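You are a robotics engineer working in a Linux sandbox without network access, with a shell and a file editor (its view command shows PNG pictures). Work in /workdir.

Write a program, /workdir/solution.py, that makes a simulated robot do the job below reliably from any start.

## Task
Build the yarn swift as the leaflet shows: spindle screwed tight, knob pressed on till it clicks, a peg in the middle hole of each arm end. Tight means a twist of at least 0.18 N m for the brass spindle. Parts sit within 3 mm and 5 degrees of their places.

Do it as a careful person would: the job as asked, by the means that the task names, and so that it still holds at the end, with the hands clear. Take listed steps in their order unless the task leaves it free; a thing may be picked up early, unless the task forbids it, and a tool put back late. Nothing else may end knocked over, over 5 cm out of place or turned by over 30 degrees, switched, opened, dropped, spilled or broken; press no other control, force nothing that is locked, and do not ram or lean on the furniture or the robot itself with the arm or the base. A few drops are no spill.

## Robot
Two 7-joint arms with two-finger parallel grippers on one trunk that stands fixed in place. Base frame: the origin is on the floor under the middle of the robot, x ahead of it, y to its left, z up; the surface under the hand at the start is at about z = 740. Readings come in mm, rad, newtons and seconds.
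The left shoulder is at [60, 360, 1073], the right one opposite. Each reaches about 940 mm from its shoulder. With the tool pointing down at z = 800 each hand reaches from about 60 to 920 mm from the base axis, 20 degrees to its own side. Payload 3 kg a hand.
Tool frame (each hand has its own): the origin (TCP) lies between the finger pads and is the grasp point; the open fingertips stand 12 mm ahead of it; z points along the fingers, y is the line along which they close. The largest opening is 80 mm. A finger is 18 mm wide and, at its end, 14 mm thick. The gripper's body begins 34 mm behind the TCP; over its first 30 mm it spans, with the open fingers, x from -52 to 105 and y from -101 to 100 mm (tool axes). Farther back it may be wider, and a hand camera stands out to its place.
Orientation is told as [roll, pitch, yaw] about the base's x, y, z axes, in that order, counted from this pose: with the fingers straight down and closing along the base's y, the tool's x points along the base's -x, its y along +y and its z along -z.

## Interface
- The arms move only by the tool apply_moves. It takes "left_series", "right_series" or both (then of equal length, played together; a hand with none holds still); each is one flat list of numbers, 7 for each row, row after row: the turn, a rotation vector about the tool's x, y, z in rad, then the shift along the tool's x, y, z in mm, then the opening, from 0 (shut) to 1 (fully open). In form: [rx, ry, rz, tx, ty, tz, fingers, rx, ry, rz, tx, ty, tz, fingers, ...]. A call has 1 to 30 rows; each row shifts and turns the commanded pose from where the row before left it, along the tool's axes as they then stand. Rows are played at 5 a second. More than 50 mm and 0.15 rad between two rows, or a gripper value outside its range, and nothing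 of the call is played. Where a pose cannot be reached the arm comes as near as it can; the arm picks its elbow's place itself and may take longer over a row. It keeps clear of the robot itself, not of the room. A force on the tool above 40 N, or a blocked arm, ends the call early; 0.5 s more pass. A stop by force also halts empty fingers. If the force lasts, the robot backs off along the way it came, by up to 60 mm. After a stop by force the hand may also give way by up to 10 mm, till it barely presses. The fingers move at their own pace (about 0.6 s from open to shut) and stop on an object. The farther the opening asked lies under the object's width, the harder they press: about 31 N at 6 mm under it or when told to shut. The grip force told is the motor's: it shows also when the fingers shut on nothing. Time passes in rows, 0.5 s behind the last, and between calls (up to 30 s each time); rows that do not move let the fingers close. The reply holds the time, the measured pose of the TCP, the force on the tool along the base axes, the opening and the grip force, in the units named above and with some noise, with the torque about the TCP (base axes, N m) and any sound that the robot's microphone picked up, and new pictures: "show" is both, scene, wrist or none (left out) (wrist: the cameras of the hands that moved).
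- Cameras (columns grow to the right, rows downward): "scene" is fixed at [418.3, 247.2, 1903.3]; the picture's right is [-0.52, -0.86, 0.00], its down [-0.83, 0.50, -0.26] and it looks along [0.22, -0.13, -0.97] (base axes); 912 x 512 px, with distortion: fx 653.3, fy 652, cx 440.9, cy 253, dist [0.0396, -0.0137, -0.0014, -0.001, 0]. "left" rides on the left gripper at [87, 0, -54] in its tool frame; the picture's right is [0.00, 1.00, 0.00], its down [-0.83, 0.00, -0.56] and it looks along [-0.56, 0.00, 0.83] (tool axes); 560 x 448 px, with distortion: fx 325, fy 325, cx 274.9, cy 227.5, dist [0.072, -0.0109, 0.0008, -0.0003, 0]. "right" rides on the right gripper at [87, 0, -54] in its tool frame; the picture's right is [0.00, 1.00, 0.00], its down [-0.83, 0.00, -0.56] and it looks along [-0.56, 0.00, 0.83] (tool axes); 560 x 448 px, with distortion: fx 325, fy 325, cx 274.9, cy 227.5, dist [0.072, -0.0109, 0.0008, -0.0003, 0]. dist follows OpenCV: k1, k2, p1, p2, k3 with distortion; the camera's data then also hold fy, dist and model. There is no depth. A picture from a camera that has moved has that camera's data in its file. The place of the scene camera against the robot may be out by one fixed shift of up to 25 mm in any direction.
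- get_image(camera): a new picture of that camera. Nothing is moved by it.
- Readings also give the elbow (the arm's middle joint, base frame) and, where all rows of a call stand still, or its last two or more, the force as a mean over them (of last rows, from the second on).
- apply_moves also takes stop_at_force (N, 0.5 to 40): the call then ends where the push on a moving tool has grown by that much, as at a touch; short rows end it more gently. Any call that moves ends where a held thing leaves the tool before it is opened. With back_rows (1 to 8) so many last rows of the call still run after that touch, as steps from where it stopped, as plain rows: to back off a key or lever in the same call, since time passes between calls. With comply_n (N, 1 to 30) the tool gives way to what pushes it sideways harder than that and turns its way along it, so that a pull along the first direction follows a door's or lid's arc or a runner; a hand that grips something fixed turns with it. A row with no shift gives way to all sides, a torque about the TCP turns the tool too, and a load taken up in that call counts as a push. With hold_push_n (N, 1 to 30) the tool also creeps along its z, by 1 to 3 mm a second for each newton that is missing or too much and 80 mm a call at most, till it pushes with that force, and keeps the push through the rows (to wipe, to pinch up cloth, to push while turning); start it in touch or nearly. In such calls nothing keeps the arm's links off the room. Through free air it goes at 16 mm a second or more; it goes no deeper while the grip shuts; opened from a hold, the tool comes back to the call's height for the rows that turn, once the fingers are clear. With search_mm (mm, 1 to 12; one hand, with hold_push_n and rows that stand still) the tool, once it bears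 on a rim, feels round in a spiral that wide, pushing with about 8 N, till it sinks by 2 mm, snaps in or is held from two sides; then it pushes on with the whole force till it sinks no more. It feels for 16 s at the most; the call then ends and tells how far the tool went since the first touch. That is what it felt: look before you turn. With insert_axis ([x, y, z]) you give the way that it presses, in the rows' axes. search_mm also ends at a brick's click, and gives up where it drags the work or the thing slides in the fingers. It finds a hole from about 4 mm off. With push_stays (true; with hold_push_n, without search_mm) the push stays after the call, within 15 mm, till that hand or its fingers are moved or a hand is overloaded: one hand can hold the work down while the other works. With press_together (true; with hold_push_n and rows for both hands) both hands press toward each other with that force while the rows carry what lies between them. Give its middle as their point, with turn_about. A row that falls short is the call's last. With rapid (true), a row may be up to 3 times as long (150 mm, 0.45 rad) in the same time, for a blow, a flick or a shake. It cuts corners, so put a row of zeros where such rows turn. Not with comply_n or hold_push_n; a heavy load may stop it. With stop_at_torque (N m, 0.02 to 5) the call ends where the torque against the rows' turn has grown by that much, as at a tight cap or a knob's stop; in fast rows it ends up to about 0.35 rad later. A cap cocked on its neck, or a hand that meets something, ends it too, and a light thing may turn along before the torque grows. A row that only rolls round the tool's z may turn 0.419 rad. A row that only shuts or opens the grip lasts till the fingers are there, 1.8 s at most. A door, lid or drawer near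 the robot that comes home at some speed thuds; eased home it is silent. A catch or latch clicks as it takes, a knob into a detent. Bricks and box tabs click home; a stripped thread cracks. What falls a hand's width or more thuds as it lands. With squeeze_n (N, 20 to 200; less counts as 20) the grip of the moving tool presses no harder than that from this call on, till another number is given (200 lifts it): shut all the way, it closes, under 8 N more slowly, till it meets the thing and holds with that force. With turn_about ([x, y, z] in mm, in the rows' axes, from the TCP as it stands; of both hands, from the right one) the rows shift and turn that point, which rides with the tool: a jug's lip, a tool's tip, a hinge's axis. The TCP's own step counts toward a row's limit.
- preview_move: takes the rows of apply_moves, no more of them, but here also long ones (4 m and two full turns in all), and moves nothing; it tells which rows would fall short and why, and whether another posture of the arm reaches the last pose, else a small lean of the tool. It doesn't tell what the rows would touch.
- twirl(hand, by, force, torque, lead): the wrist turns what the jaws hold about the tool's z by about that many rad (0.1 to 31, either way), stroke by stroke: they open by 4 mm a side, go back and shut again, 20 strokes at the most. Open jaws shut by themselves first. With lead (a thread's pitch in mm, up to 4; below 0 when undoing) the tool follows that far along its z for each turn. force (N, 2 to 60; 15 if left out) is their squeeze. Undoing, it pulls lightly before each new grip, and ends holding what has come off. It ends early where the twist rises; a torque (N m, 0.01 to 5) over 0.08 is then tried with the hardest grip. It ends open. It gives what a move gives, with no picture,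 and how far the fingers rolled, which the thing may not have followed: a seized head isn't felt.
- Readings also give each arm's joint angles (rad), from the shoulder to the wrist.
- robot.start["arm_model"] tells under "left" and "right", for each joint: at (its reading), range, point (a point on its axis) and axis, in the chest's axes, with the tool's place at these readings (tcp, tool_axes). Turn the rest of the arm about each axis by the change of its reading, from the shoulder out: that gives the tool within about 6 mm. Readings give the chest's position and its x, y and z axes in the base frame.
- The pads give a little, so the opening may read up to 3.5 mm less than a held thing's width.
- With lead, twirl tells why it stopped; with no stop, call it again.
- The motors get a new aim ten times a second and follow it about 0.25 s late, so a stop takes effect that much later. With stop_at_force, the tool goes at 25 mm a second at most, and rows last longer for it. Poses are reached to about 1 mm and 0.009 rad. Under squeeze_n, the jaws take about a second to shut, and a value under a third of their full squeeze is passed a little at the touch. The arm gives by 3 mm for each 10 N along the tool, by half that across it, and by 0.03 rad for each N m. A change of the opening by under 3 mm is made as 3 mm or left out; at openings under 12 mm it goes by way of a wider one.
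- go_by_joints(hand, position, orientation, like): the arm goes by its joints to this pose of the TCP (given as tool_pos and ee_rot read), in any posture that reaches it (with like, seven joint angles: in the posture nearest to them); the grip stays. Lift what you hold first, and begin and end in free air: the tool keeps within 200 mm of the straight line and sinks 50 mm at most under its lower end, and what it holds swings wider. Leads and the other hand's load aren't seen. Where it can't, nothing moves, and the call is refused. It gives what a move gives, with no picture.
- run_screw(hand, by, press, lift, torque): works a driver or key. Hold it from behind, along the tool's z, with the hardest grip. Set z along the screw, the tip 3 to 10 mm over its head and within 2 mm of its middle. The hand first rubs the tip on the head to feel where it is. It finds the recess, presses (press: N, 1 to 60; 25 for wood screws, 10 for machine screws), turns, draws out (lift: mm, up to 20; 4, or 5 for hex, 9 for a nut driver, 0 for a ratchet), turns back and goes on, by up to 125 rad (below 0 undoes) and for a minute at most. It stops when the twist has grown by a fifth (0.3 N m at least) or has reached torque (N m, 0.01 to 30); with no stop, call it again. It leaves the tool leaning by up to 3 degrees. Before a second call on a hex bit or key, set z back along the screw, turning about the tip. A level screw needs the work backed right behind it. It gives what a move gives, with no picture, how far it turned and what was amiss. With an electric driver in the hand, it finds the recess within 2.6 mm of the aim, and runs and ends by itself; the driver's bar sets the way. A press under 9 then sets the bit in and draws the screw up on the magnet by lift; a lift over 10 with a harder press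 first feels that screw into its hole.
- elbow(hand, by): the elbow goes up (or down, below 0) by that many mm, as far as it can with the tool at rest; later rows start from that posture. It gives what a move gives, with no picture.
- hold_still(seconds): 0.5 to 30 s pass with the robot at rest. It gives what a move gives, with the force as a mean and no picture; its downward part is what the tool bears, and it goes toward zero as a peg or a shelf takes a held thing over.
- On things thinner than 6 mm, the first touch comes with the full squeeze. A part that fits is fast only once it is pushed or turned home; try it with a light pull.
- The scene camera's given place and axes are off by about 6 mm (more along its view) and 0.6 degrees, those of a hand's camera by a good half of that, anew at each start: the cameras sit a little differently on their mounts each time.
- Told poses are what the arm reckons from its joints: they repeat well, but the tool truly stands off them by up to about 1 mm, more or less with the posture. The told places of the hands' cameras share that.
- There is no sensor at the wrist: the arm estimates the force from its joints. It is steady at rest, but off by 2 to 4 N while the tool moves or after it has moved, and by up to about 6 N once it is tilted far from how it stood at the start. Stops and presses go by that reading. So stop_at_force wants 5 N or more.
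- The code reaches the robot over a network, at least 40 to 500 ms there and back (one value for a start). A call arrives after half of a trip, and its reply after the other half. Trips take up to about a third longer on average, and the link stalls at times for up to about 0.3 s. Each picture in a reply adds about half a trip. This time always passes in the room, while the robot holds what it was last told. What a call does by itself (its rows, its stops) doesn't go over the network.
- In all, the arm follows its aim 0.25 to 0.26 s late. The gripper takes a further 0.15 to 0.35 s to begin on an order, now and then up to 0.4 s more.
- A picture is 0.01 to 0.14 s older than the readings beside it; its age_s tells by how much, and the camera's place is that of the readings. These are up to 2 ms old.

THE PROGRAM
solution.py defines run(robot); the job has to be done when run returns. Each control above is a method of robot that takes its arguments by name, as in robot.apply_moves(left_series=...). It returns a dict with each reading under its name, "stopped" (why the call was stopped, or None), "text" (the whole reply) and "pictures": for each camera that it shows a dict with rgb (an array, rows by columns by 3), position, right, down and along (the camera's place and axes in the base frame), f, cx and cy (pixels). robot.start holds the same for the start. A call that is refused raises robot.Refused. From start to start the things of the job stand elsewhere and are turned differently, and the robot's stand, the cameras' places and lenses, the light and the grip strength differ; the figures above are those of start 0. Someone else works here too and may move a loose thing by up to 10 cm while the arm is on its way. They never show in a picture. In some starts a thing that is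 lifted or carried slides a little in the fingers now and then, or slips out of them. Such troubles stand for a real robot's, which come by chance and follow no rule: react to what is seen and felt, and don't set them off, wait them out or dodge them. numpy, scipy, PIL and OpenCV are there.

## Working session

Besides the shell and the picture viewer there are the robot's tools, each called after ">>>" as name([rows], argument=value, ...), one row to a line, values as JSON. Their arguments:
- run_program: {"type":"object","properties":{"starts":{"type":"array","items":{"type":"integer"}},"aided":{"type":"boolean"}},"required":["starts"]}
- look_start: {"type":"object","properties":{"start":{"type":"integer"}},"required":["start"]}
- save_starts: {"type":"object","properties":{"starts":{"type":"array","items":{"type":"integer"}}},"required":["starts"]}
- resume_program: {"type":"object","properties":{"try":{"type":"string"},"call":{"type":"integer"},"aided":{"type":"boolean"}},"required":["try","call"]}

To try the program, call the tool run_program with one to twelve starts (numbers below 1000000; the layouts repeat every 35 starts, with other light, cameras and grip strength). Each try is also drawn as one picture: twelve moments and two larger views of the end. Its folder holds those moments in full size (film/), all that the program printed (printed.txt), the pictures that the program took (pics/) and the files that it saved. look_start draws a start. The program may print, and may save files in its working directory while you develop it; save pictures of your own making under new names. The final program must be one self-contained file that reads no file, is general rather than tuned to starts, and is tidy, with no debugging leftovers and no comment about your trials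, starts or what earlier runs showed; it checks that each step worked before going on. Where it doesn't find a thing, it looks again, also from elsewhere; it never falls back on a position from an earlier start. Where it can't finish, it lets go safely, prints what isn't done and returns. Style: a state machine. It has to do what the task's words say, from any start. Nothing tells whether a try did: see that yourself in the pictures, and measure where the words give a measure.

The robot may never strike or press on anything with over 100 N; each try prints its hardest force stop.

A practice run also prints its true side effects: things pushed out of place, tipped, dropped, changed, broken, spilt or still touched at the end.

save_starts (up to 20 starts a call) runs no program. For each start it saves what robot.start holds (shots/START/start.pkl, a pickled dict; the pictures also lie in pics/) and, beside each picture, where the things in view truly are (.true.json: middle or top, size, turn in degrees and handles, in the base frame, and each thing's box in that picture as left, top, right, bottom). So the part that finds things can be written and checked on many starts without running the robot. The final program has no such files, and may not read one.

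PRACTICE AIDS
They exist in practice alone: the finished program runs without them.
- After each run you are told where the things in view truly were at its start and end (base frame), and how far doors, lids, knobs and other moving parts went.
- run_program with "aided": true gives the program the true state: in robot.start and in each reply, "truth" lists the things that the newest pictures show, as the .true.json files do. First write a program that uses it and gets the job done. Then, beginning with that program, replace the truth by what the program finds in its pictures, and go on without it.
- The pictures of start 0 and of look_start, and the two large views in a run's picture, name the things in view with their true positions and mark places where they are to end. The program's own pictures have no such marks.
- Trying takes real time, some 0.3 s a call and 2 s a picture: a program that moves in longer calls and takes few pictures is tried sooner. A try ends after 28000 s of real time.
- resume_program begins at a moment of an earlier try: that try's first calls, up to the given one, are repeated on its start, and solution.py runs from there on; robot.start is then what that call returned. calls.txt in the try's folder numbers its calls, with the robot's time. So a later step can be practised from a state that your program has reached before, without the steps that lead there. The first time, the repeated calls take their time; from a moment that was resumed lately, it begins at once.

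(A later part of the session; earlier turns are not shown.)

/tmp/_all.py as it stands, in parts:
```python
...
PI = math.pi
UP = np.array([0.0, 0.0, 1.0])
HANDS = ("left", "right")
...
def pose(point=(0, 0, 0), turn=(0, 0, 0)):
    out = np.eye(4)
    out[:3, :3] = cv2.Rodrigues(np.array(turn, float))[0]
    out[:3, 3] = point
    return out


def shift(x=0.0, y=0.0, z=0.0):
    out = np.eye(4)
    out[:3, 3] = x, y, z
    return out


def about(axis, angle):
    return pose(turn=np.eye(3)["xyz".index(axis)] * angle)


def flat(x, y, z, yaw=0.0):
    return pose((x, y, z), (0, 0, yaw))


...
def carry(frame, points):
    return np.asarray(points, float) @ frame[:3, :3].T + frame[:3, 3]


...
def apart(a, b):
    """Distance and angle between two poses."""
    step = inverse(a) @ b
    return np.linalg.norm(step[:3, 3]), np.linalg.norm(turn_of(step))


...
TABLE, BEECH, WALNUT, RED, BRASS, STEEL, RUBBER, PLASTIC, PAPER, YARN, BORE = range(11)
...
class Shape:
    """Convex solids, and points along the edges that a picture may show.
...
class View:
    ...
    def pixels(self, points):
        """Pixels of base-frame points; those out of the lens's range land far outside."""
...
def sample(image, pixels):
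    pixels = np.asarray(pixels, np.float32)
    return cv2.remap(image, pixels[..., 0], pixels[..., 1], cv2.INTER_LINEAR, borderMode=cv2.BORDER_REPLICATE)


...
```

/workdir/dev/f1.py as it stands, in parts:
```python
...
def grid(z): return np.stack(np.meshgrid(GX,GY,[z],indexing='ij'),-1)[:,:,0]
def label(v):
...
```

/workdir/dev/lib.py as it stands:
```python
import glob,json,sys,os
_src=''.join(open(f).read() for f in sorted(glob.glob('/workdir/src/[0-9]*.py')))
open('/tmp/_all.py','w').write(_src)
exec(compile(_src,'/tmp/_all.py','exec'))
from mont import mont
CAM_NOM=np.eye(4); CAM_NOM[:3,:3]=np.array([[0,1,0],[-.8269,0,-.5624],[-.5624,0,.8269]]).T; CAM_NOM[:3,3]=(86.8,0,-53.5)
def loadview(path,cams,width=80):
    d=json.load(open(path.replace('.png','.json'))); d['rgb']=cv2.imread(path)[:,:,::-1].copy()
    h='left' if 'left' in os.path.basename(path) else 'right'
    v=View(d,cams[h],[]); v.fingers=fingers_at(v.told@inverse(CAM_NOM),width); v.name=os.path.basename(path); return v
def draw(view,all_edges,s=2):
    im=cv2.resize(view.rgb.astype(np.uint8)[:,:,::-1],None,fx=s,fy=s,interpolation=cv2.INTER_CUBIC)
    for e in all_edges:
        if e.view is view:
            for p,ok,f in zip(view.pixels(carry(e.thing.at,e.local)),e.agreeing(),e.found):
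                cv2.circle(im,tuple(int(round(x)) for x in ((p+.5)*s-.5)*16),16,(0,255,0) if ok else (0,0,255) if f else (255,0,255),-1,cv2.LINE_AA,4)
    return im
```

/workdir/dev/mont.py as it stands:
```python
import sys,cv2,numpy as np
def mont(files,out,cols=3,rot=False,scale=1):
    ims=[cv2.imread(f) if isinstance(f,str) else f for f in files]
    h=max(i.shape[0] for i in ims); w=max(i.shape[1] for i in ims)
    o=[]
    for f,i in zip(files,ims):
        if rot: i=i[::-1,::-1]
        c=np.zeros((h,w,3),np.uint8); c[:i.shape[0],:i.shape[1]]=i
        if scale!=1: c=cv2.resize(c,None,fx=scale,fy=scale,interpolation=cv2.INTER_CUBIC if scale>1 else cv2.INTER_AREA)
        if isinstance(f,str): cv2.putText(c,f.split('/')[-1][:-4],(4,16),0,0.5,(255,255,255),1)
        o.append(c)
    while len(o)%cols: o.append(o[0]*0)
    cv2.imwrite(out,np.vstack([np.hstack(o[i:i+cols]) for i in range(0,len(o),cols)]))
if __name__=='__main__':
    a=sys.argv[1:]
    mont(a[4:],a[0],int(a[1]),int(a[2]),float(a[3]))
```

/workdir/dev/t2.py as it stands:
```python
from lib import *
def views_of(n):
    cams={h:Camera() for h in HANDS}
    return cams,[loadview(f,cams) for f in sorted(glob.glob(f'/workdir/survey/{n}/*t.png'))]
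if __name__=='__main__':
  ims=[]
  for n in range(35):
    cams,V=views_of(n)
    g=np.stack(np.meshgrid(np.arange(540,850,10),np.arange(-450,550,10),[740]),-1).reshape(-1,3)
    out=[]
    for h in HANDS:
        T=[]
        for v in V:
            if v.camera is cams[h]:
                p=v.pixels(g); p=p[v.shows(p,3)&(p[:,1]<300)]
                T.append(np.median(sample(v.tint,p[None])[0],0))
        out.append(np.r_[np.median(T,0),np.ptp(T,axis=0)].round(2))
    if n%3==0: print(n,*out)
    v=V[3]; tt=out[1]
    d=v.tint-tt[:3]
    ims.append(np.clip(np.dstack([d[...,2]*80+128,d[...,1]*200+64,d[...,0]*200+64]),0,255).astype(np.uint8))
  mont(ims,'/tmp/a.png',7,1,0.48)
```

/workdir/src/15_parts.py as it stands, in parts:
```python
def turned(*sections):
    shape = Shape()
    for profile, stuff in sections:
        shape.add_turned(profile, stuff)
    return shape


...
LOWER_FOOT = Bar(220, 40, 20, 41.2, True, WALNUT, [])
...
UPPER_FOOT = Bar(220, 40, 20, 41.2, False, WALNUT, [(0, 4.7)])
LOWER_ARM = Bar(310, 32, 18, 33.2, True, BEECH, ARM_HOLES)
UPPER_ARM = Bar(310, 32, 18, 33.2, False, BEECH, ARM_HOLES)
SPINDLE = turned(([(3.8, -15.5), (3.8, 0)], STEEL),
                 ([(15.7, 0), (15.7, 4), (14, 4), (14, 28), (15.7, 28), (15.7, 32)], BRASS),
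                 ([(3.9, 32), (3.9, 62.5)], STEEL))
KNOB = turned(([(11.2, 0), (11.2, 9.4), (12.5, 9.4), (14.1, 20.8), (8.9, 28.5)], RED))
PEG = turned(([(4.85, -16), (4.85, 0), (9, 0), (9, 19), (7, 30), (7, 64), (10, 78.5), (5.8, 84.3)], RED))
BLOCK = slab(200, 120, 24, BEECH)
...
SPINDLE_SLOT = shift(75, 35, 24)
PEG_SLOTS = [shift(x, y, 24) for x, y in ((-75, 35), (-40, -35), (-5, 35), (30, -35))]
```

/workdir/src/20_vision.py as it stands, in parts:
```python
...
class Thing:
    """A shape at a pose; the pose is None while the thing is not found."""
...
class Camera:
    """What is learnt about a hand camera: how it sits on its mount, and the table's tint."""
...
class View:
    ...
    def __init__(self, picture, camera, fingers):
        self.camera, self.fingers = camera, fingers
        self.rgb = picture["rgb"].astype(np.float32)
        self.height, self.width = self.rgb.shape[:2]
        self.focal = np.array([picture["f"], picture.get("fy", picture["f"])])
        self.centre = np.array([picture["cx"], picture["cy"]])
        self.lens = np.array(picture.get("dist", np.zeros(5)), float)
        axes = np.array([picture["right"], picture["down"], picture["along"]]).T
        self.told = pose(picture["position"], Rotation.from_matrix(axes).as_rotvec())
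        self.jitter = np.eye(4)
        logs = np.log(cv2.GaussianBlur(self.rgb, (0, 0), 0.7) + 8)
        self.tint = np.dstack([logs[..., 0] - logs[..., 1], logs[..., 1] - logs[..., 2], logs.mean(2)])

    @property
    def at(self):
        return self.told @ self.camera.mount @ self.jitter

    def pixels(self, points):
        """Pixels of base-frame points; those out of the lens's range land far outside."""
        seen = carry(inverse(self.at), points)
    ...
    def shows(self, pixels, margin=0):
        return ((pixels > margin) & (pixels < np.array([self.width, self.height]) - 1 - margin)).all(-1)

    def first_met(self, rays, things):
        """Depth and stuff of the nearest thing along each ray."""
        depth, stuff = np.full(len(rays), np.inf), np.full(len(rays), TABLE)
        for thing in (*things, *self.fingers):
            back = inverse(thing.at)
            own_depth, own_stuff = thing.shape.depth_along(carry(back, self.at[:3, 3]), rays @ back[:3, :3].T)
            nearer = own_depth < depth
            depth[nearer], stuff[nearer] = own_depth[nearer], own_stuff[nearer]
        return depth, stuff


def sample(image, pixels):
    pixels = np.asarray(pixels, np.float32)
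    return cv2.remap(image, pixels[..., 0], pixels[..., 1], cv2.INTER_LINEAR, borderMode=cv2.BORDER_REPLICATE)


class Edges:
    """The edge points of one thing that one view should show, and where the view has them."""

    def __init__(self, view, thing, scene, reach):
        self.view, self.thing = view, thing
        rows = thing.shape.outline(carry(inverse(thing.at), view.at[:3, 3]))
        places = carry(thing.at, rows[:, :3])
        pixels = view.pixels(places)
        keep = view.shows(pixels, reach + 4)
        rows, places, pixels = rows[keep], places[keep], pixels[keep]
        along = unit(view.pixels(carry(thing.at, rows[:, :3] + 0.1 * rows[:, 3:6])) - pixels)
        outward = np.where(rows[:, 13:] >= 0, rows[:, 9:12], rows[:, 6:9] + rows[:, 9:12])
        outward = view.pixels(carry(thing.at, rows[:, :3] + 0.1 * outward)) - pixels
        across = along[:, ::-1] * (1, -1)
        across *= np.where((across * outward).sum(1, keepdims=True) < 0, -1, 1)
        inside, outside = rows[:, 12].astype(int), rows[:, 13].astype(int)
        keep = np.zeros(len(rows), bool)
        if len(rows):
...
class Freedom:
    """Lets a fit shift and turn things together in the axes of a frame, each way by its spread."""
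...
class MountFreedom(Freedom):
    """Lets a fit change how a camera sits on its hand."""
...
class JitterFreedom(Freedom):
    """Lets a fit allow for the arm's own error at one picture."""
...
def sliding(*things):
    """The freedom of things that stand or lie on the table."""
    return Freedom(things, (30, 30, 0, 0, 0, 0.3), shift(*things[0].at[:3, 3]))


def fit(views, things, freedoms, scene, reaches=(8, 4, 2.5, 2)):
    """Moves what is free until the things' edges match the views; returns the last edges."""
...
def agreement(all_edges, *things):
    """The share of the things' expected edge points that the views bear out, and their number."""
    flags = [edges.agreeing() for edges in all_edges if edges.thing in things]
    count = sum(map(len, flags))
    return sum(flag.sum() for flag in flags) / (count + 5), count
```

View /tmp/a.png

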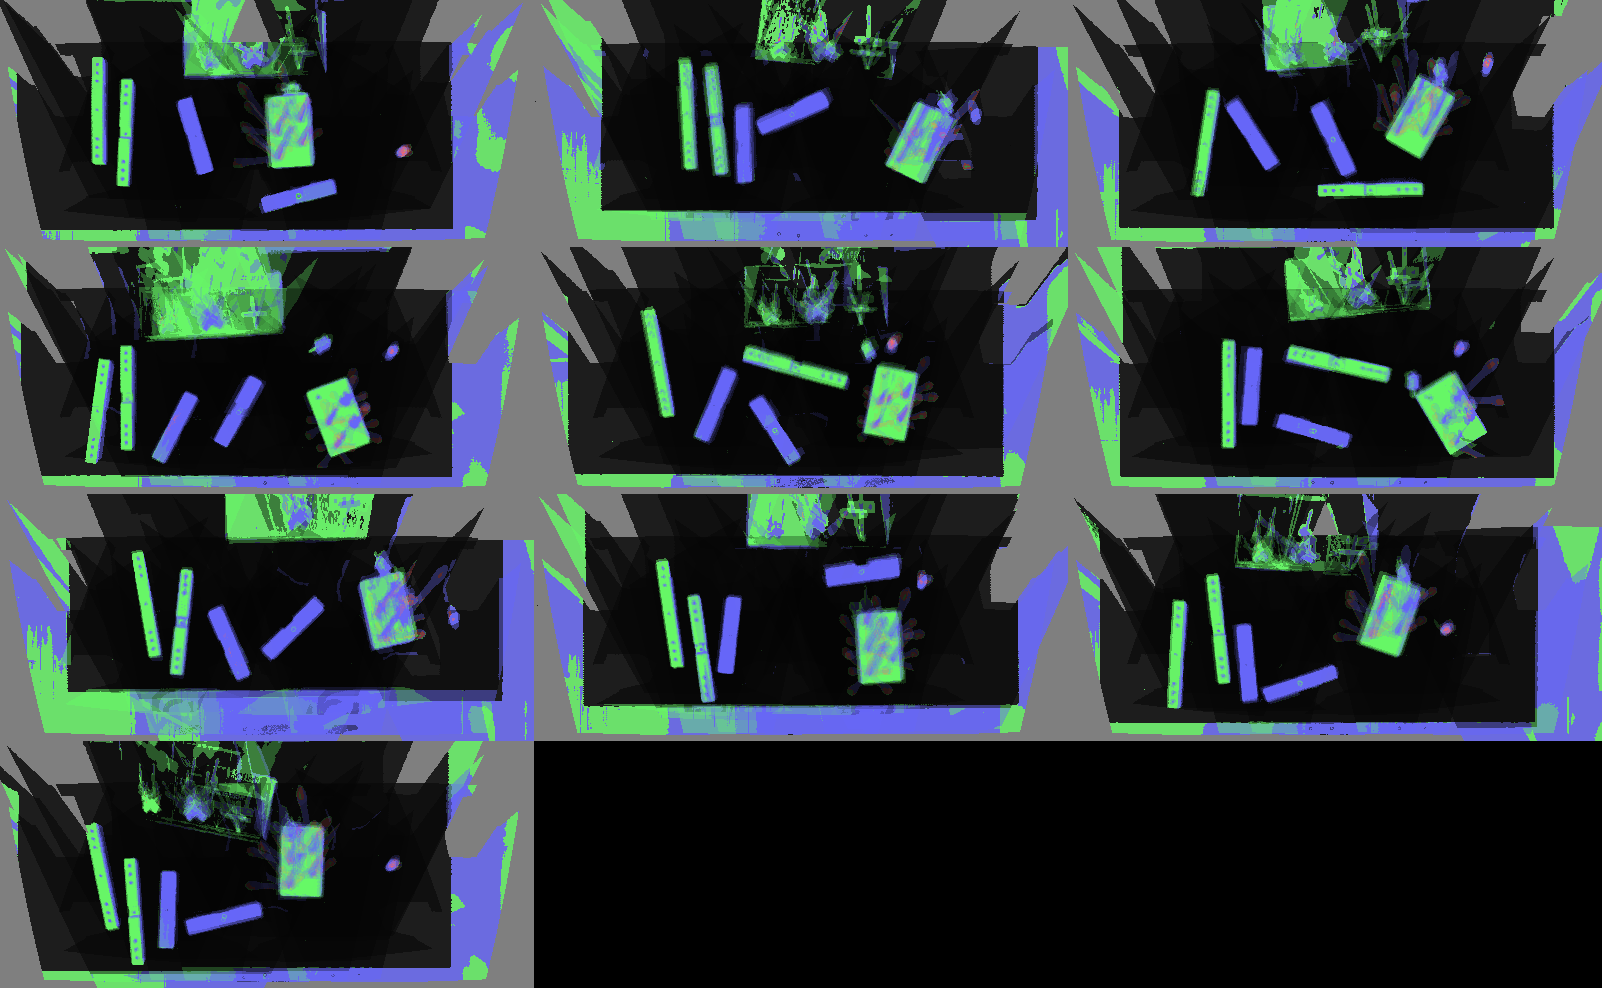

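View /tmp/b.png

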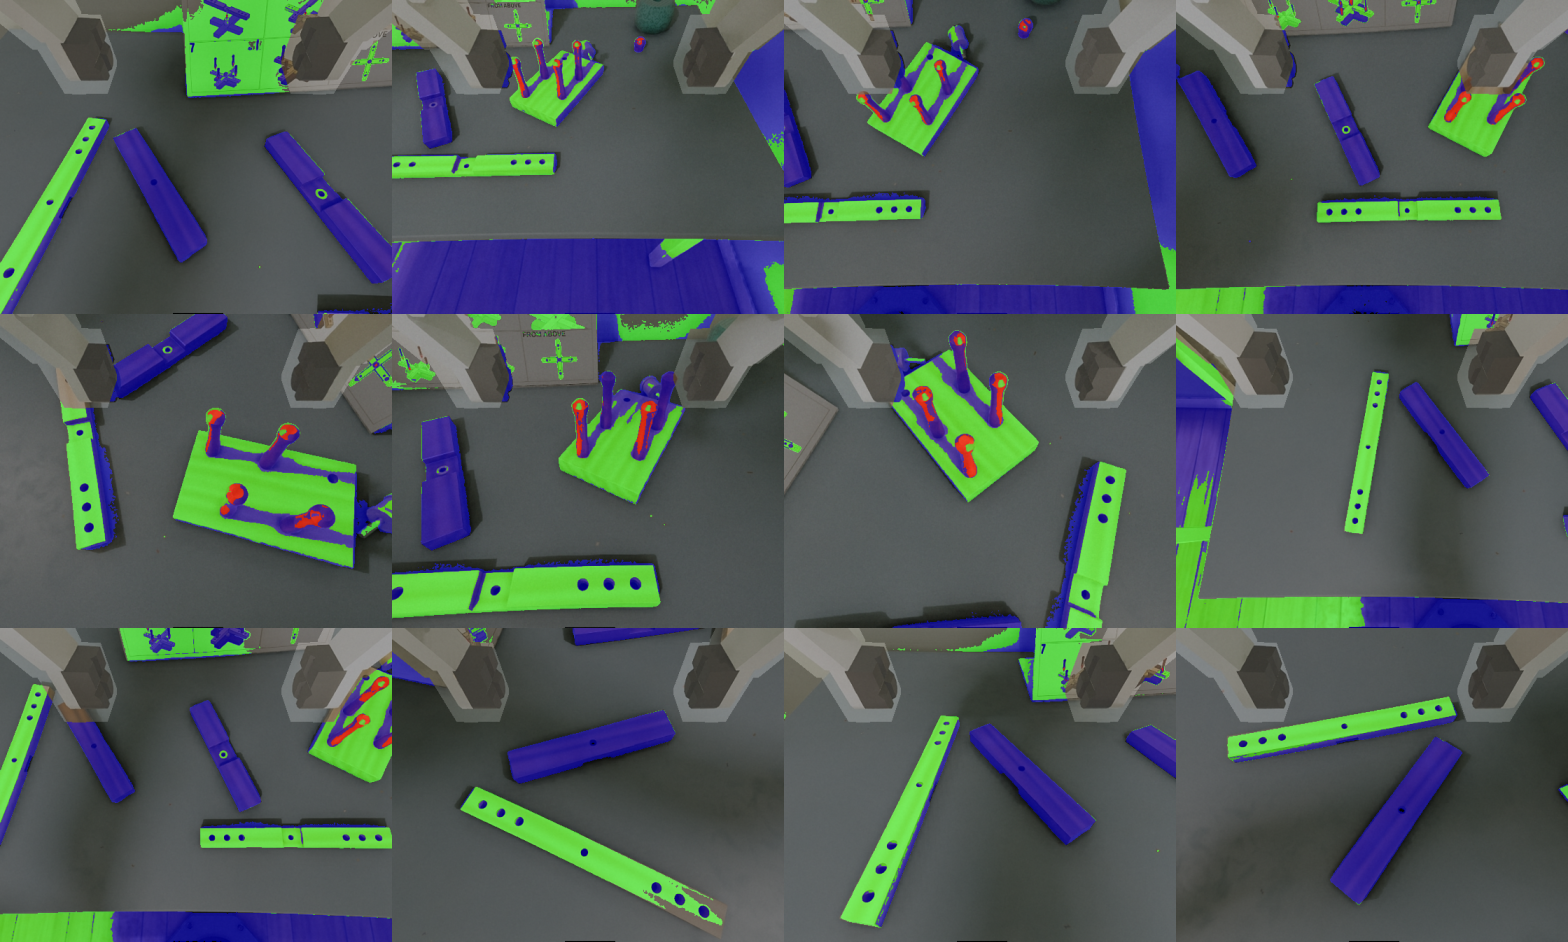

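```bash
cd /workdir; cat > dev/f2.py <<'E'
from f1 import *
ims=[]
for n in range(35):
    cams,V=views_of(n)
    for v in V: label(v)
    G=grid(740); A=[]
    for v in V:
        p=v.pixels(G).astype(np.float32)
        l=cv2.remap(v.labels,p[...,0],p[...,1],cv2.INTER_NEAREST,borderValue=255)
        d=sample(v.d,p); w=d[...,0]+d[...,1]; w[l==255]=np.nan; A.append(w)
    import warnings; warnings.simplefilter('ignore')
    w=np.nan_to_num(np.nanmedian(A,0),nan=-0.3)
    ims.append(cv2.applyColorMap(np.clip((w+0.1)*600,0,255).astype(np.uint8),cv2.COLORMAP_TURBO)[::-1,::-1])
mont(ims,'/tmp/a.png',5,0,0.72)
E
python3 dev/f2.py
```

```text
(no output)
```

View /tmp/a.png

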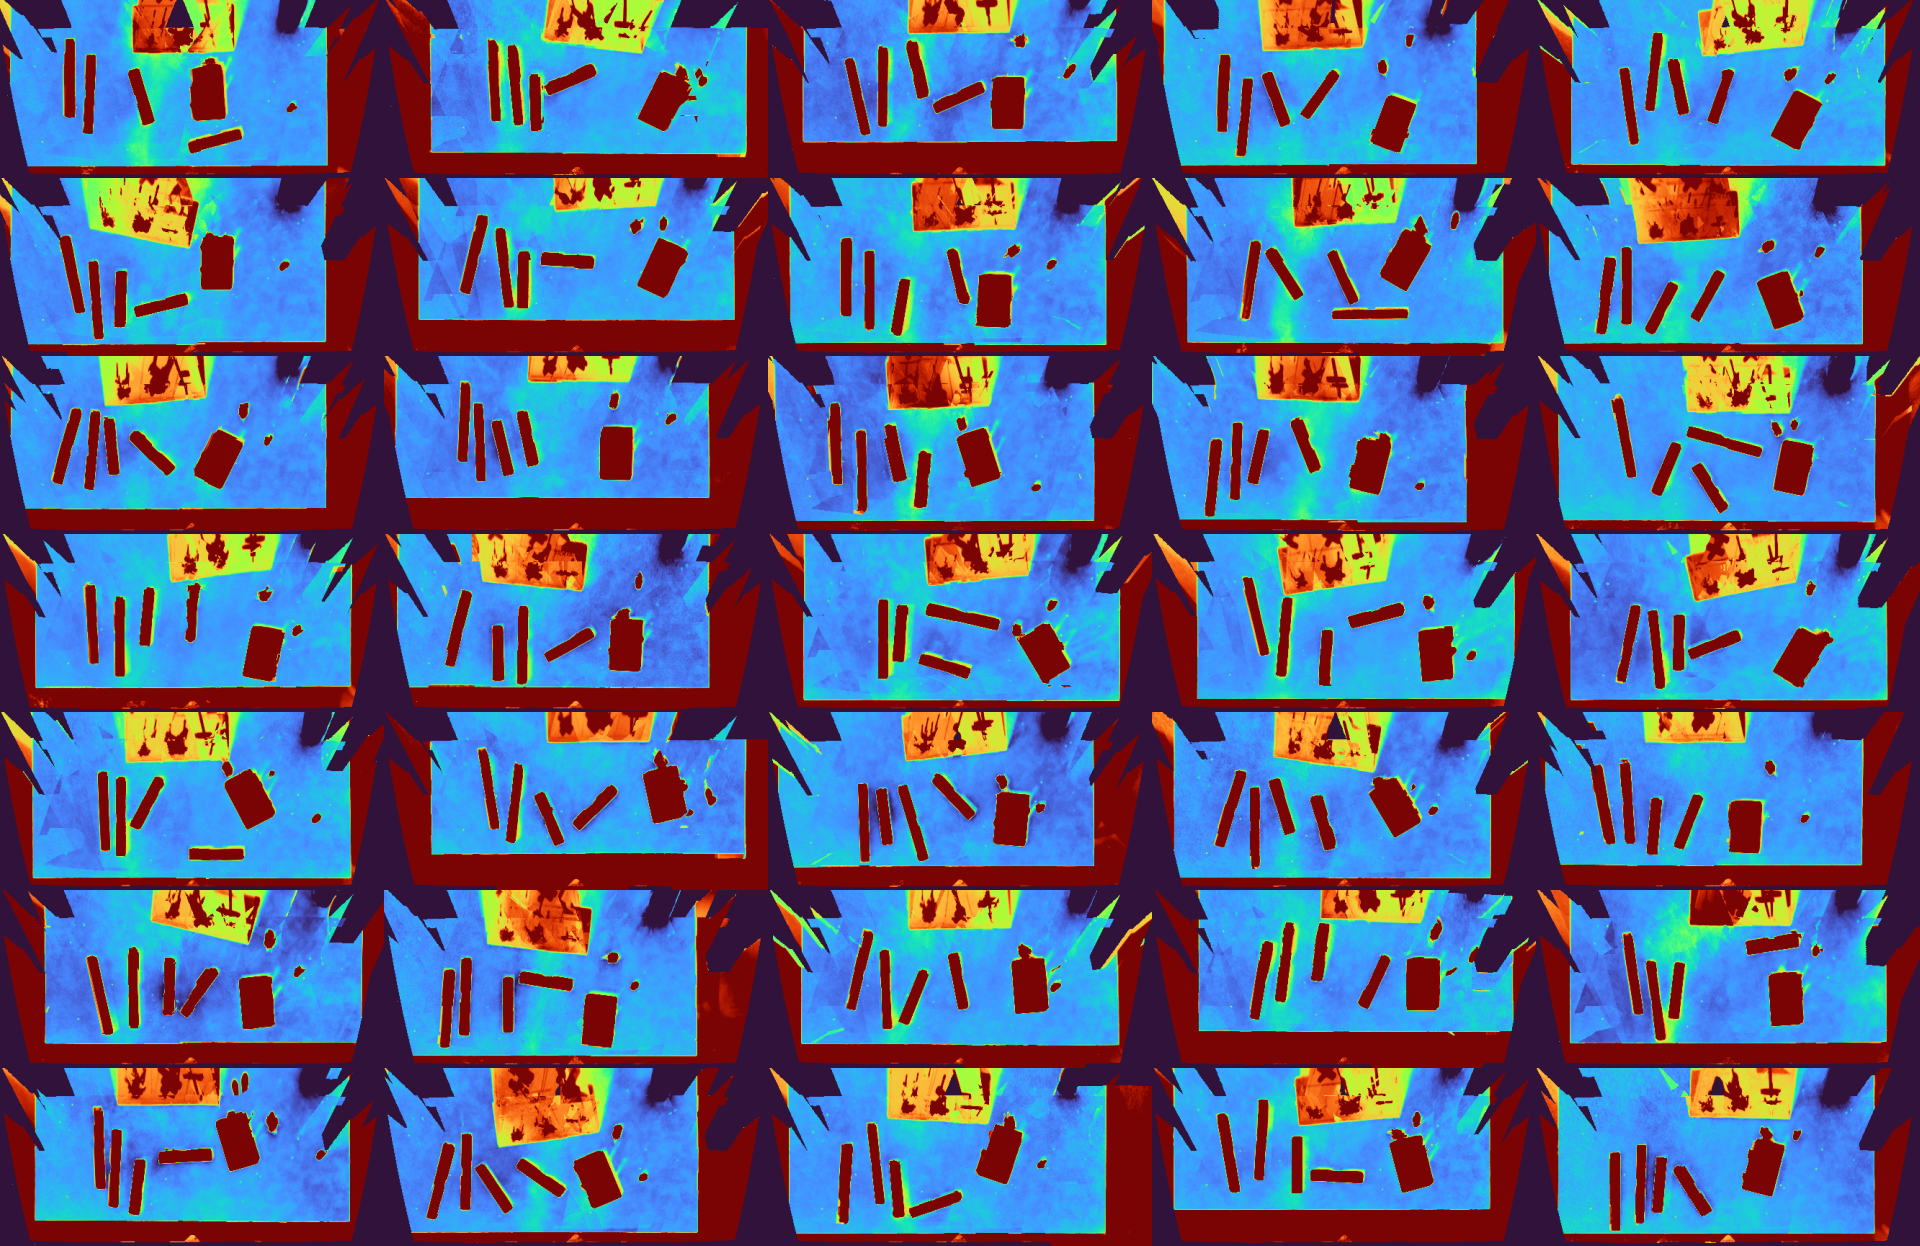

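```bash
cd /workdir; cat > dev/f3.py <<'E'
from f1 import *
# measure the leaflet's lean and height
for n in (5,31,25,16):
    cams,V=views_of(n)
    for v in V: label(v)
    G=grid(740); A=[]
    res=[]
    for lean in (10,15,20,25,30,35):
        pass
    v=V[0]
    print(n,v.at[:3,3].round())
mont([f'/workdir/survey/{n}/{k}.png' for n in (5,31) for k in ('013_left','016_left','005_right','000_left')]+[f'/workdir/survey/30/{k}.png' for k in ('000_right','002_right','006_right','008_right')],'/tmp/a.png',4,1,0.8)
E
python3 dev/f3.py
```

```text
5 [ 366.  255. 1114.]
31 [ 475.  297. 1056.]
25 [ 499.  181. 1058.]
16 [ 533.  202. 1141.][ WARN:0@3.349] global loadsave.cpp:275 findDecoder imread_('/workdir/survey/5/013_left.png'): can't open/read file: check file path/integrity
[ WARN:0@3.349] global loadsave.cpp:275 findDecoder imread_('/workdir/survey/5/016_left.png'): can't open/read file: check file path/integrity
Traceback (most recent call last):
  File "/workdir/dev/f3.py", line 12, in <module>
    mont([f'/workdir/survey/{n}/{k}.png' for n in (5,31) for k in ('013_left','016_left','005_right','000_left')]+[f'/workdir/survey/30/{k}.png' for k in ('000_right','002_right','006_right','008_right')],'/tmp/a.png',4,1,0.8)
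    ~~~~^^^^^^^^^^^^^^^^^^^^^^^^^^^^^^^^^^^^^^^^^^^^^^^^^^^^^^^^^^^^^^^^^^^^^^^^^^^^^^^^^^^^^^^^^^^^^^^^^^^^^^^^^^^^^^^^^^^^^^^^^^^^^^^^^^^^^^^^^^^^^^^^^^^^^^^^^^^^^^^^^^^^^^^^^^^^^^^^^^^^^^^^^^^^^^^^^^^^^^^^^^^^^^^^^^^^^^^^^^
  File "/workdir/dev/mont.py", line 4, in mont
    h=max(i.shape[0] for i in ims); w=max(i.shape[1] for i in ims)
  File "/workdir/dev/mont.py", line 4, in <genexpr>
    h=max(i.shape[0] for i in ims); w=max(i.shape[1] for i in ims)
          ^^^^^^^
AttributeError: 'NoneType' object has no attribute 'shape'
```

View /tmp/a.png

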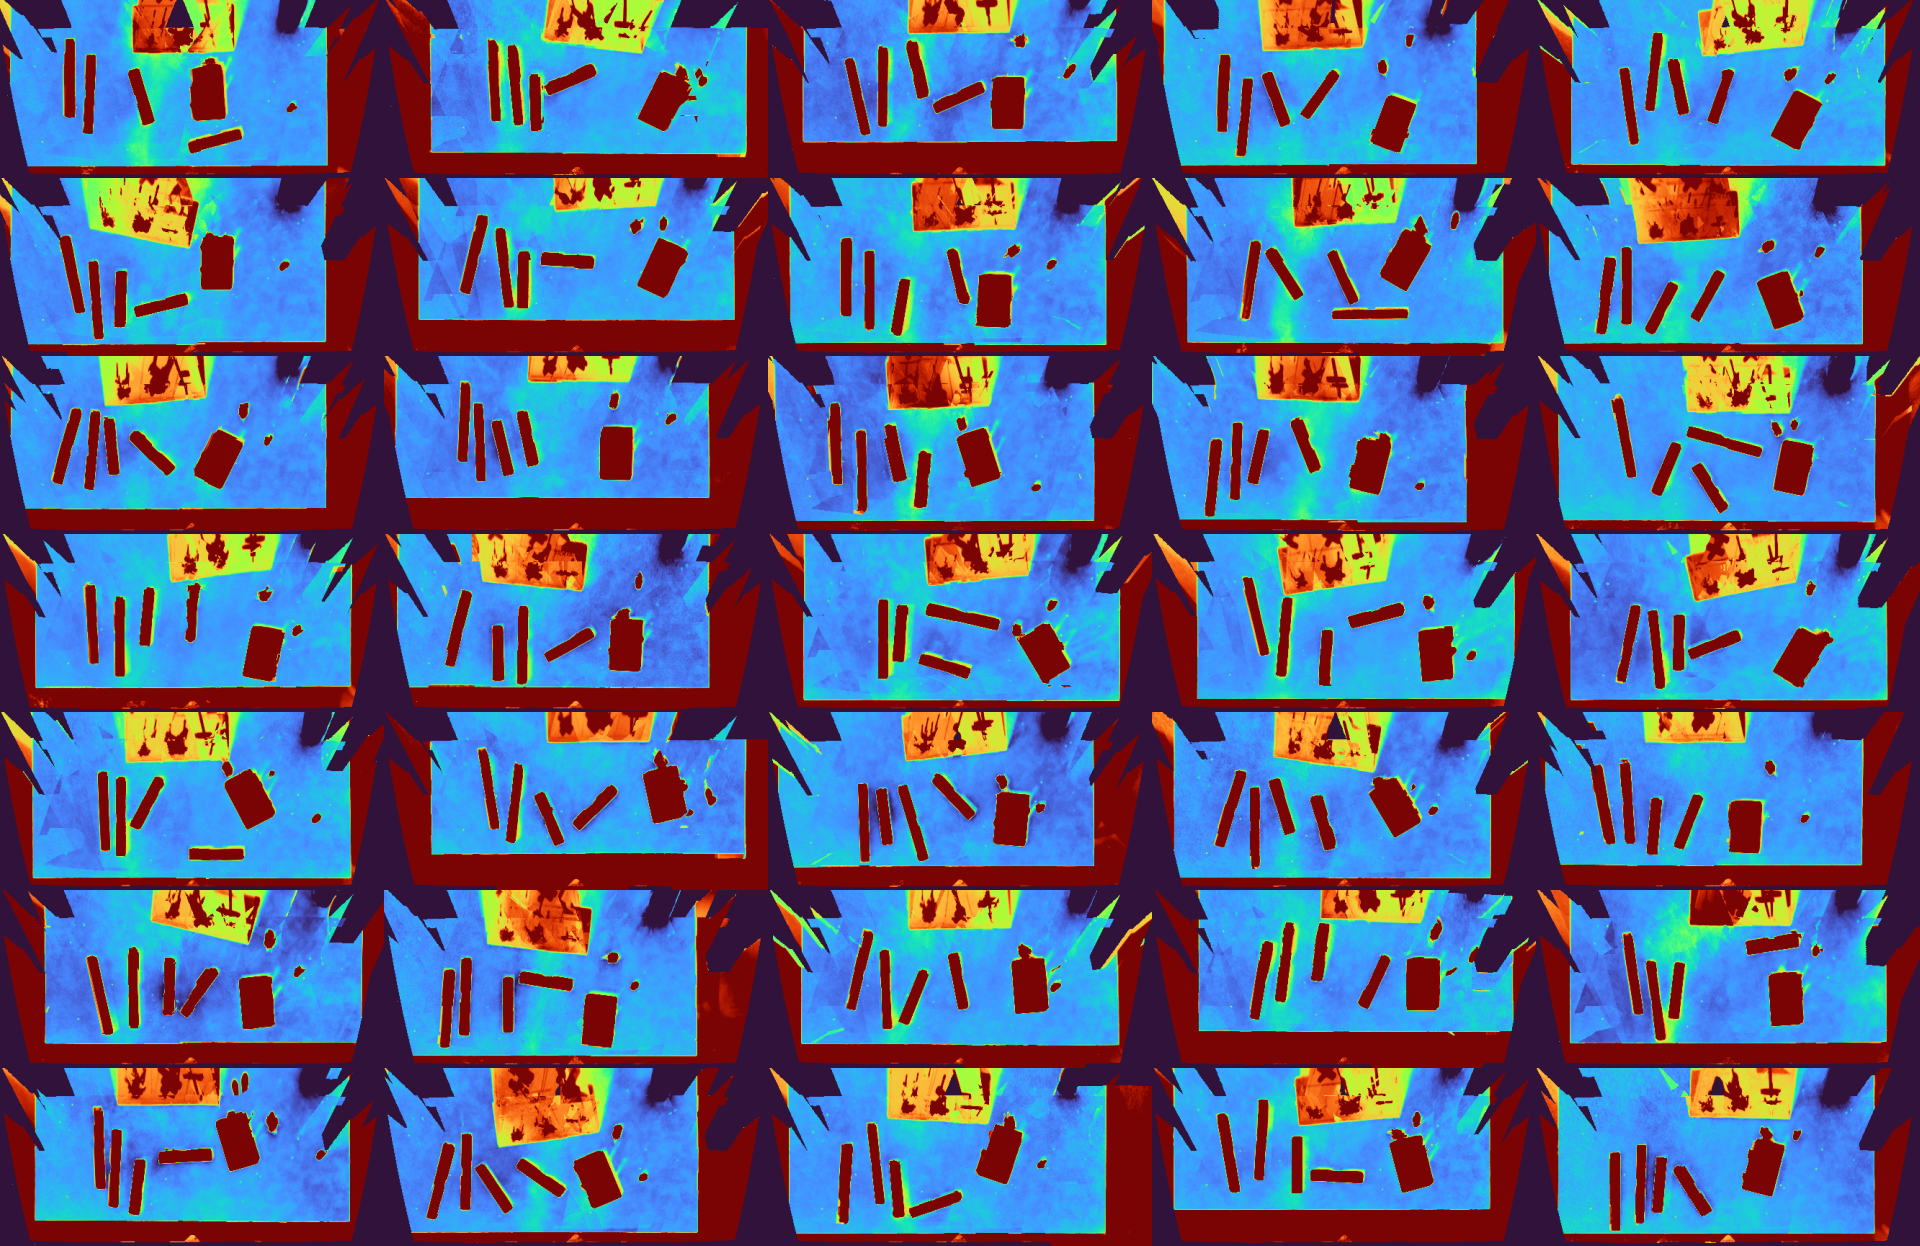

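```bash
cd /workdir; ls survey/5 | grep png | tr '\n' ' '; python3 dev/mont.py /tmp/a.png 3 1 0.8 $(ls survey/5/*left.png | tail -3) survey/30/000_right.png survey/30/002_right.png survey/30/008_right.png
```

```text
000_left.png 000_right.png 000_scene.png 002_right.png 003_right.png 005_right.png 006_right.png 008_right.png 011_left.png 012_left.png 014_left.png 015_left.png 017_left.png 
```

View /tmp/a.png

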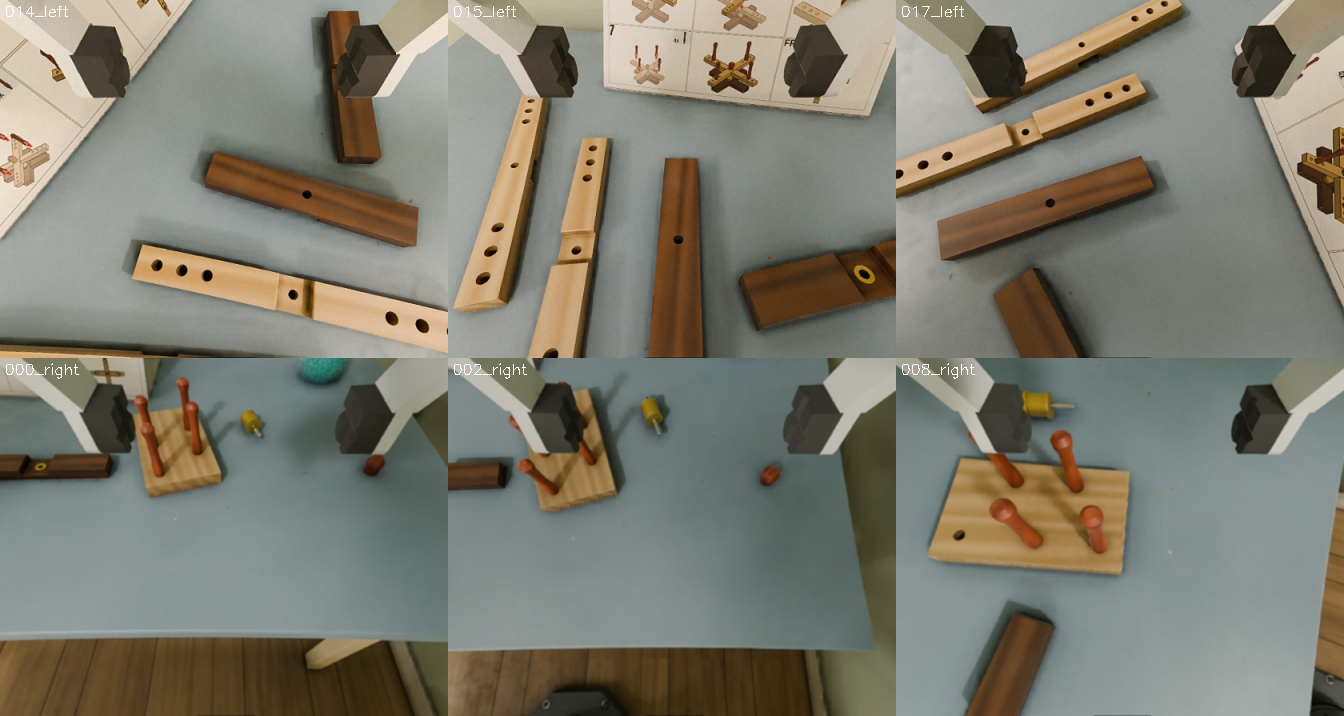

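```bash
cd /workdir; python3 - <<'E'
import re
s=open('src/20_vision.py').read()
s=s.replace('''        self.tint = np.dstack([logs[..., 0] - logs[..., 1], logs[..., 1] - logs[..., 2], logs.mean(2)])
''','''        self.tint = np.dstack([logs[..., 0] - logs[..., 1], logs[..., 1] - logs[..., 2], logs.mean(2)])
        if camera.table_tint is None:
            camera.table_tint = np.median(self.tint[:self.height * 2 // 3].reshape(-1, 3), axis=0)
        self.tint -= camera.table_tint
        bare = abs(self.tint[..., :2]).max(2) < 0.06
        if bare.mean() > 0.05:
            self.tint[..., 2] -= np.median(self.tint[..., 2][bare])
''')
s=s.replace('''        return depth, stuff


def sample''','''        return depth, stuff

    def cover(self, things):
        """A mask of the pixels that the things and the fingers hide, with a small rim."""
        pixels = np.stack(np.meshgrid(np.arange(1.5, self.width, 4), np.arange(1.5, self.height, 4)), -1)
        hidden = np.isfinite(self.first_met(self.rays(pixels), things)[0]).reshape(pixels.shape[:2])
        hidden = cv2.resize(hidden.astype(np.uint8), (self.width, self.height), interpolation=cv2.INTER_NEAREST)
        return cv2.dilate(hidden, np.ones((7, 7), np.uint8)) > 0

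    def likeness(self, stuff):
        """From -1 to 1, how much each pixel looks like the stuff."""
        red, yellow, shade = np.moveaxis(self.tint, 2, 0)
        warmth, redness = red + yellow, red - 0.75 * yellow
        if stuff == TABLE:
            return np.clip((0.15 - abs(warmth)) / 0.05, -1, 1)
        if stuff == YARN:
            return np.clip((-0.25 - red) / 0.1, -1, 1)
        if stuff == PAPER:
            return np.clip((warmth - 0.11) / 0.05, -1, 1)
        own = {BEECH: (shade + 0.5) / 0.2, WALNUT: (-0.2 - shade) / 0.2,
               RED: (redness - 0.05) / 0.1, BRASS: (-0.05 - redness) / 0.1}[stuff]
        return np.minimum(np.clip((warmth - 0.22) / 0.1, -1, 1), np.clip(own, -0.4, 1))


def sample''')
open('src/20_vision.py','w').write(s)
E
cat > src/25_finding.py <<'E'

# ---------------------------------------------------------------- finding things on the table

CELL = 3.0
PLAN = np.stack(np.meshgrid(np.arange(300, 1200, CELL), np.arange(-900, 900, CELL), [0.0], indexing="ij"), -1)[:, :, 0]


def plan_view(views, covers, stuff, level):
    """From -1 to 1, how much each cell of a level plane looks like the stuff; 0 where unseen."""
    total, count = np.zeros(PLAN.shape[:2], np.float32), np.zeros(PLAN.shape[:2], np.float32)
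    for view, cover in zip(views, covers):
        pixels = cv2.resize(view.pixels(PLAN[2::5, 2::5] + level * UP), PLAN.shape[1::-1])
        seen = view.shows(pixels) & (sample(cover.astype(np.float32), pixels) < 0.5)
        total += seen * sample(view.likeness(stuff), pixels)
        count += seen
    return total / (count + 0.3)


def peaks(evidence, length, width, count):
    """The best places (x, y, yaw) for a rectangle that is filled, and bare around."""
    reach = int((math.hypot(length, width) / 2 + 14) / CELL)
    x, y = np.mgrid[-reach:reach + 1, -reach:reach + 1] * CELL
    best, best_yaw = np.full(evidence.shape, -np.inf, np.float32), np.zeros(evidence.shape, np.float32)
    for yaw in np.linspace(0, PI, int(length / 7) if length > 1.3 * width else 1, endpoint=False):
        beyond = np.maximum(abs(x * math.cos(yaw) + y * math.sin(yaw)) - length / 2,
                            abs(y * math.cos(yaw) - x * math.sin(yaw)) - width / 2)
        inside, rim = beyond < 0, (beyond > 4) & (beyond < 14)
        score = cv2.filter2D(evidence, -1, inside / inside.sum() - 0.6 * rim / rim.sum(), borderType=cv2.BORDER_CONSTANT)
        best_yaw[score > best] = yaw
        best = np.maximum(best, score)
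    found = []
    while len(found) < count and best.max() > 0.3:
        cell = np.unravel_index(best.argmax(), best.shape)
        found.append((*PLAN[cell][:2], best_yaw[cell]))
        best[np.linalg.norm(PLAN - PLAN[cell], axis=2) < max(width * 0.7, 20)] = -1
    return found


class Table:
    """The table top: its height, and how far each cell lies inside its edge."""

    def __init__(self, z):
        self.z = z
        self.inset = np.zeros(PLAN.shape[:2], np.float32)
        self.left = self.right = 0.0

    def trace(self, views):
        bare = plan_view(views, [view.cover(()) for view in views], TABLE, self.z) > 0.2
        bare = cv2.morphologyEx(bare.astype(np.uint8), cv2.MORPH_OPEN, np.ones((9, 9), np.uint8))
        outline = max(cv2.findContours(bare, cv2.RETR_EXTERNAL, cv2.CHAIN_APPROX_SIMPLE)[0], key=cv2.contourArea)
        top = cv2.fillConvexPoly(np.zeros_like(bare), cv2.convexHull(outline), 1)
        self.inset = cv2.distanceTransform(np.pad(top, 1), cv2.DIST_L2, 3)[1:-1, 1:-1] * CELL
        self.right, self.left = np.percentile(PLAN[top > 0][:, 1], (0.5, 99.5))

    def inset_at(self, points):
        cells = np.round((np.asarray(points)[..., :2] - PLAN[0, 0, :2]) / CELL).astype(int)
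        cells = np.clip(cells, 0, np.array(self.inset.shape) - 1)
        return self.inset[cells[..., 0], cells[..., 1]]


def best_views(views, thing, scene, count):
    """The views that show the most of a thing's edges at the largest size."""
    sizes = [len(Edges(view, thing, [*scene, thing], 2).found) / np.linalg.norm(view.at[:3, 3] - thing.at[:3, 3])
             for view in views]
    return [views[i] for i in np.argsort(sizes)[::-1][:count] if sizes[i] > 0]


def filling(views, thing, scene):
    """From -1 to 1, how much the pixels inside a thing's outline look like its stuff."""
    values = [np.zeros(3)]
    for view in views:
        pixels = view.pixels(carry(thing.at, thing.shape.core))
        pixels = pixels[view.shows(pixels, 2)]
        if len(pixels):
            rays = view.rays(pixels)
            depth, stuff = view.first_met(rays, [thing])
            pixels = pixels[(stuff == thing.shape.stuff) & (depth < view.first_met(rays, scene)[0])]
        if len(pixels):
            values.append(sample(view.likeness(thing.shape.stuff), pixels[None])[0])
    return np.concatenate(values).mean()


def try_pose(views, shape, at, scene, reaches=(8, 4, 2)):
    """Fits a shape from a guessed pose; returns how well it matches, and the fitted pose."""
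    trial = Thing("trial", shape, at)
    share = agreement(fit(views, [trial], [sliding(trial)], [*scene, trial], reaches), trial)[0]
    return share * np.clip(0.5 + filling(views, trial, scene), 0, 1), trial.at


def search(views, shape, scene, table, rests):
    """Looks for a shape anywhere on the table; returns matches as (score, pose), best first."""
    covers = [view.cover(scene) for view in views]
    matches = []
    for rest, length, width, height, spins in rests:
        evidence = plan_view(views, covers, shape.stuff, table.z + height / 2)
        for x, y, yaw in peaks(np.where(table.inset > 0, evidence, -0.5), length, width, 3):
            guesses = [flat(x, y, table.z, yaw + 2 * PI * i / spins) @ rest for i in range(spins)]
            chosen = best_views(views, Thing("trial", shape, guesses[0]), scene, 4)
            matches += [try_pose(chosen, shape, guess, scene) for guess in guesses if chosen]
    return sorted(matches, key=lambda match: -match[0])
E
cat >> src/15_parts.py <<'E'
LEAFLET = Shape()
LEAFLET.stuff = PAPER
YARN_BALL = turned(([(35, 0), (55, 25), (55, 60), (35, 85)], YARN))
YARN_BALL.stuff=YARN
for s_ in (LOWER_FOOT, UPPER_FOOT, LOWER_ARM, UPPER_ARM):
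    s_.rests = [(np.eye(4), s_.length, s_.width, s_.height, 1)]
BLOCK.stuff, SPINDLE.stuff, KNOB.stuff, PEG.stuff = BEECH, BRASS, RED, RED
BLOCK.rests = [(np.eye(4), 200, 120, 24, 2)]
SPINDLE.rests = [(shift(-16, 0, 15.7) @ about("y", PI / 2), 32, 31, 31, 8)]
KNOB.rests = [(np.eye(4), 26, 26, 28, 1)]
for s_ in (LOWER_FOOT, UPPER_FOOT, LOWER_ARM, UPPER_ARM, BLOCK, SPINDLE, KNOB, PEG):
    s_.core = np.vstack([(so.middle + k * (so.corners - so.middle)) for so in s_.solids for k in (0.3, 0.6)])
E
cat > dev/f4.py <<'E'
from lib import *
import time,pickle
def views_of(n):
    cams={h:Camera() for h in HANDS}
    fs=sorted(glob.glob(f'/workdir/survey/{n}/*t.png')); fs=fs[2:]+fs[:2]
    return cams,[loadview(f,cams) for f in fs]
def calibrate(V,T,cams,table,reaches):
    lift=Freedom(T,(0,0,20,0,0,0),np.eye(4))
    E=fit(V,T,[sliding(t) for t in T]+[lift]+[MountFreedom(c) for c in cams.values()]+[JitterFreedom(v) for v in V],T,reaches)
    table.z+=lift.moved[2]
    return E
def do(n,verbose=True):
    t0=time.time()
    cams,V=views_of(n); table=Table(740.); table.trace(V)
    for rnd in range(2):
        T=[]; log=[]
        for name,shape in [('block',BLOCK),('lower foot',LOWER_FOOT),('upper foot',UPPER_FOOT),('lower arm',LOWER_ARM),('upper arm',UPPER_ARM),('knob',KNOB),('spindle',SPINDLE)][:5+2*rnd]:
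            m=search(V,shape,T,table,shape.rests)
            if name=='spindle': m=sorted(m+[try_pose(V,shape,T[0].at@SPINDLE_SLOT,T,(4,2))],key=lambda x:-x[0])
            if name=='block':
                m=sorted([(sum(try_pose(V[:4],PEG,p@s,[Thing('b',BLOCK,p)],(6,2))[0] for s in PEG_SLOTS)/4+sc,p) for sc,p in m[:2]],key=lambda x:-x[0])
            if not m: log.append(name+' NONE'); continue
            other=[sc for sc,p in m if apart(p,m[0][1])[0]>10 or apart(p,m[0][1])[1]>0.5]
            log.append('%s %.2f/%.2f'%(name[:1]+name[6:7],m[0][0],other[0] if other else 0))
            T.append(Thing(name,shape,m[0][1]))
            if name=='block': T+=[Thing('peg',PEG,m[0][1]@s) for s in PEG_SLOTS]
        E=calibrate(V,T,cams,table,(8,5,3,2) if rnd==0 else (3,2))
    print(n,'%.0fs z%.1f'%(time.time()-t0,table.z),*log,'|',*['%.2f'%agreement(E,t)[0] for t in T],flush=True)
    pickle.dump(dict(things=[(t.name,t.at) for t in T],mounts={h:c.mount for h,c in cams.items()},table=(table.z,table.inset,table.left,table.right)),open(f'/workdir/survey/lay{n}.pkl','wb'))
    return V,T,E,cams,table
if __name__=='__main__':
    for n in sys.argv[1:]: do(int(n))
E
export OMP_NUM_THREADS=1 OPENBLAS_NUM_THREADS=1; python3 dev/f4.py 0 1 5 & python3 dev/f4.py 8 13 29; wait
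```

```text
0 17s z739.2 b 1.35/0.69 lf 0.91/0.67 uf 0.96/0.49 la 0.91/0.80 ua 0.86/0.56 k 0.89/0.10 se 0.22/0.22 | 0.84 0.86 0.88 0.92 0.91 0.90 0.92 0.91 0.86 0.89 0.18
8 22s z740.6 b 1.38/0.66 lf 0.94/0.72 uf 0.97/0.50 la 0.91/0.82 ua 0.78/0.54 k 0.94/0.00 se 0.63/0.45 | 0.89 0.88 0.90 0.94 0.92 0.94 0.93 0.89 0.78 0.94 0.61
1 11s z740.0 b 1.36/0.71 lf 0.99/0.34 uf 0.38/0.33 lower arm NONE upper arm NONE k 0.95/0.12 se 0.68/0.65 | 0.95 0.91 0.89 0.86 0.90 0.98 0.38 0.95 0.68
13 14s z739.2 b 1.49/0.69 lf 0.99/0.74 uf 0.94/0.48 la 0.91/0.88 ua 0.68/0.47 k 0.85/0.08 se 0.69/0.60 | 0.89 0.86 0.84 0.94 0.93 0.98 0.95 0.91 0.70 0.88 0.68
5 13s z740.1 b 1.20/0.68 lf 0.93/0.67 uf 0.91/0.44 la 0.91/0.82 ua 0.93/0.58 k 0.87/0.07 se 0.71/0.24 | 0.96 0.93 0.88 0.95 0.94 0.93 0.93 0.92 0.92 0.94 0.71
29 14s z740.1 b 1.33/0.76 lf 0.68/0.39 uf 0.66/0.39 la 0.88/0.66 ua 0.82/0.58 k 0.91/0.11 se 0.66/0.34 | 0.93 0.84 0.89 0.87 0.87 0.66 0.70 0.85 0.82 0.94 0.66
```

```bash
cd /workdir; cat > dev/f5.py <<'E'
from f4 import *
cams,V=views_of(1); table=Table(740.); table.trace(V); print(table.left,table.right,[c.table_tint for c in cams.values()])
V,T,E,cams,table=do(13)
ims=[draw(V[i],E,1.6) for i in (5,9)]
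V,T,E,cams,table=do(29)
ims+=[draw(V[i],E,1.6) for i in (1,7)]
mont(ims,'/tmp/a.png',2,1)
E
python3 dev/f5.py
```

```text
-9.0 -708.0 [array([0.0540657 , 0.15666282, 4.840194  ], dtype=float32), array([-0.01925111,  0.07348442,  4.8488736 ], dtype=float32)]
13 12s z739.2 b 1.49/0.69 lf 0.99/0.74 uf 0.94/0.48 la 0.91/0.88 ua 0.68/0.47 k 0.85/0.08 se 0.69/0.60 | 0.89 0.86 0.84 0.94 0.93 0.98 0.95 0.91 0.70 0.88 0.68
29 11s z740.1 b 1.33/0.76 lf 0.68/0.39 uf 0.66/0.39 la 0.88/0.66 ua 0.82/0.58 k 0.91/0.11 se 0.66/0.34 | 0.93 0.84 0.89 0.87 0.87 0.66 0.70 0.85 0.82 0.94 0.66
```

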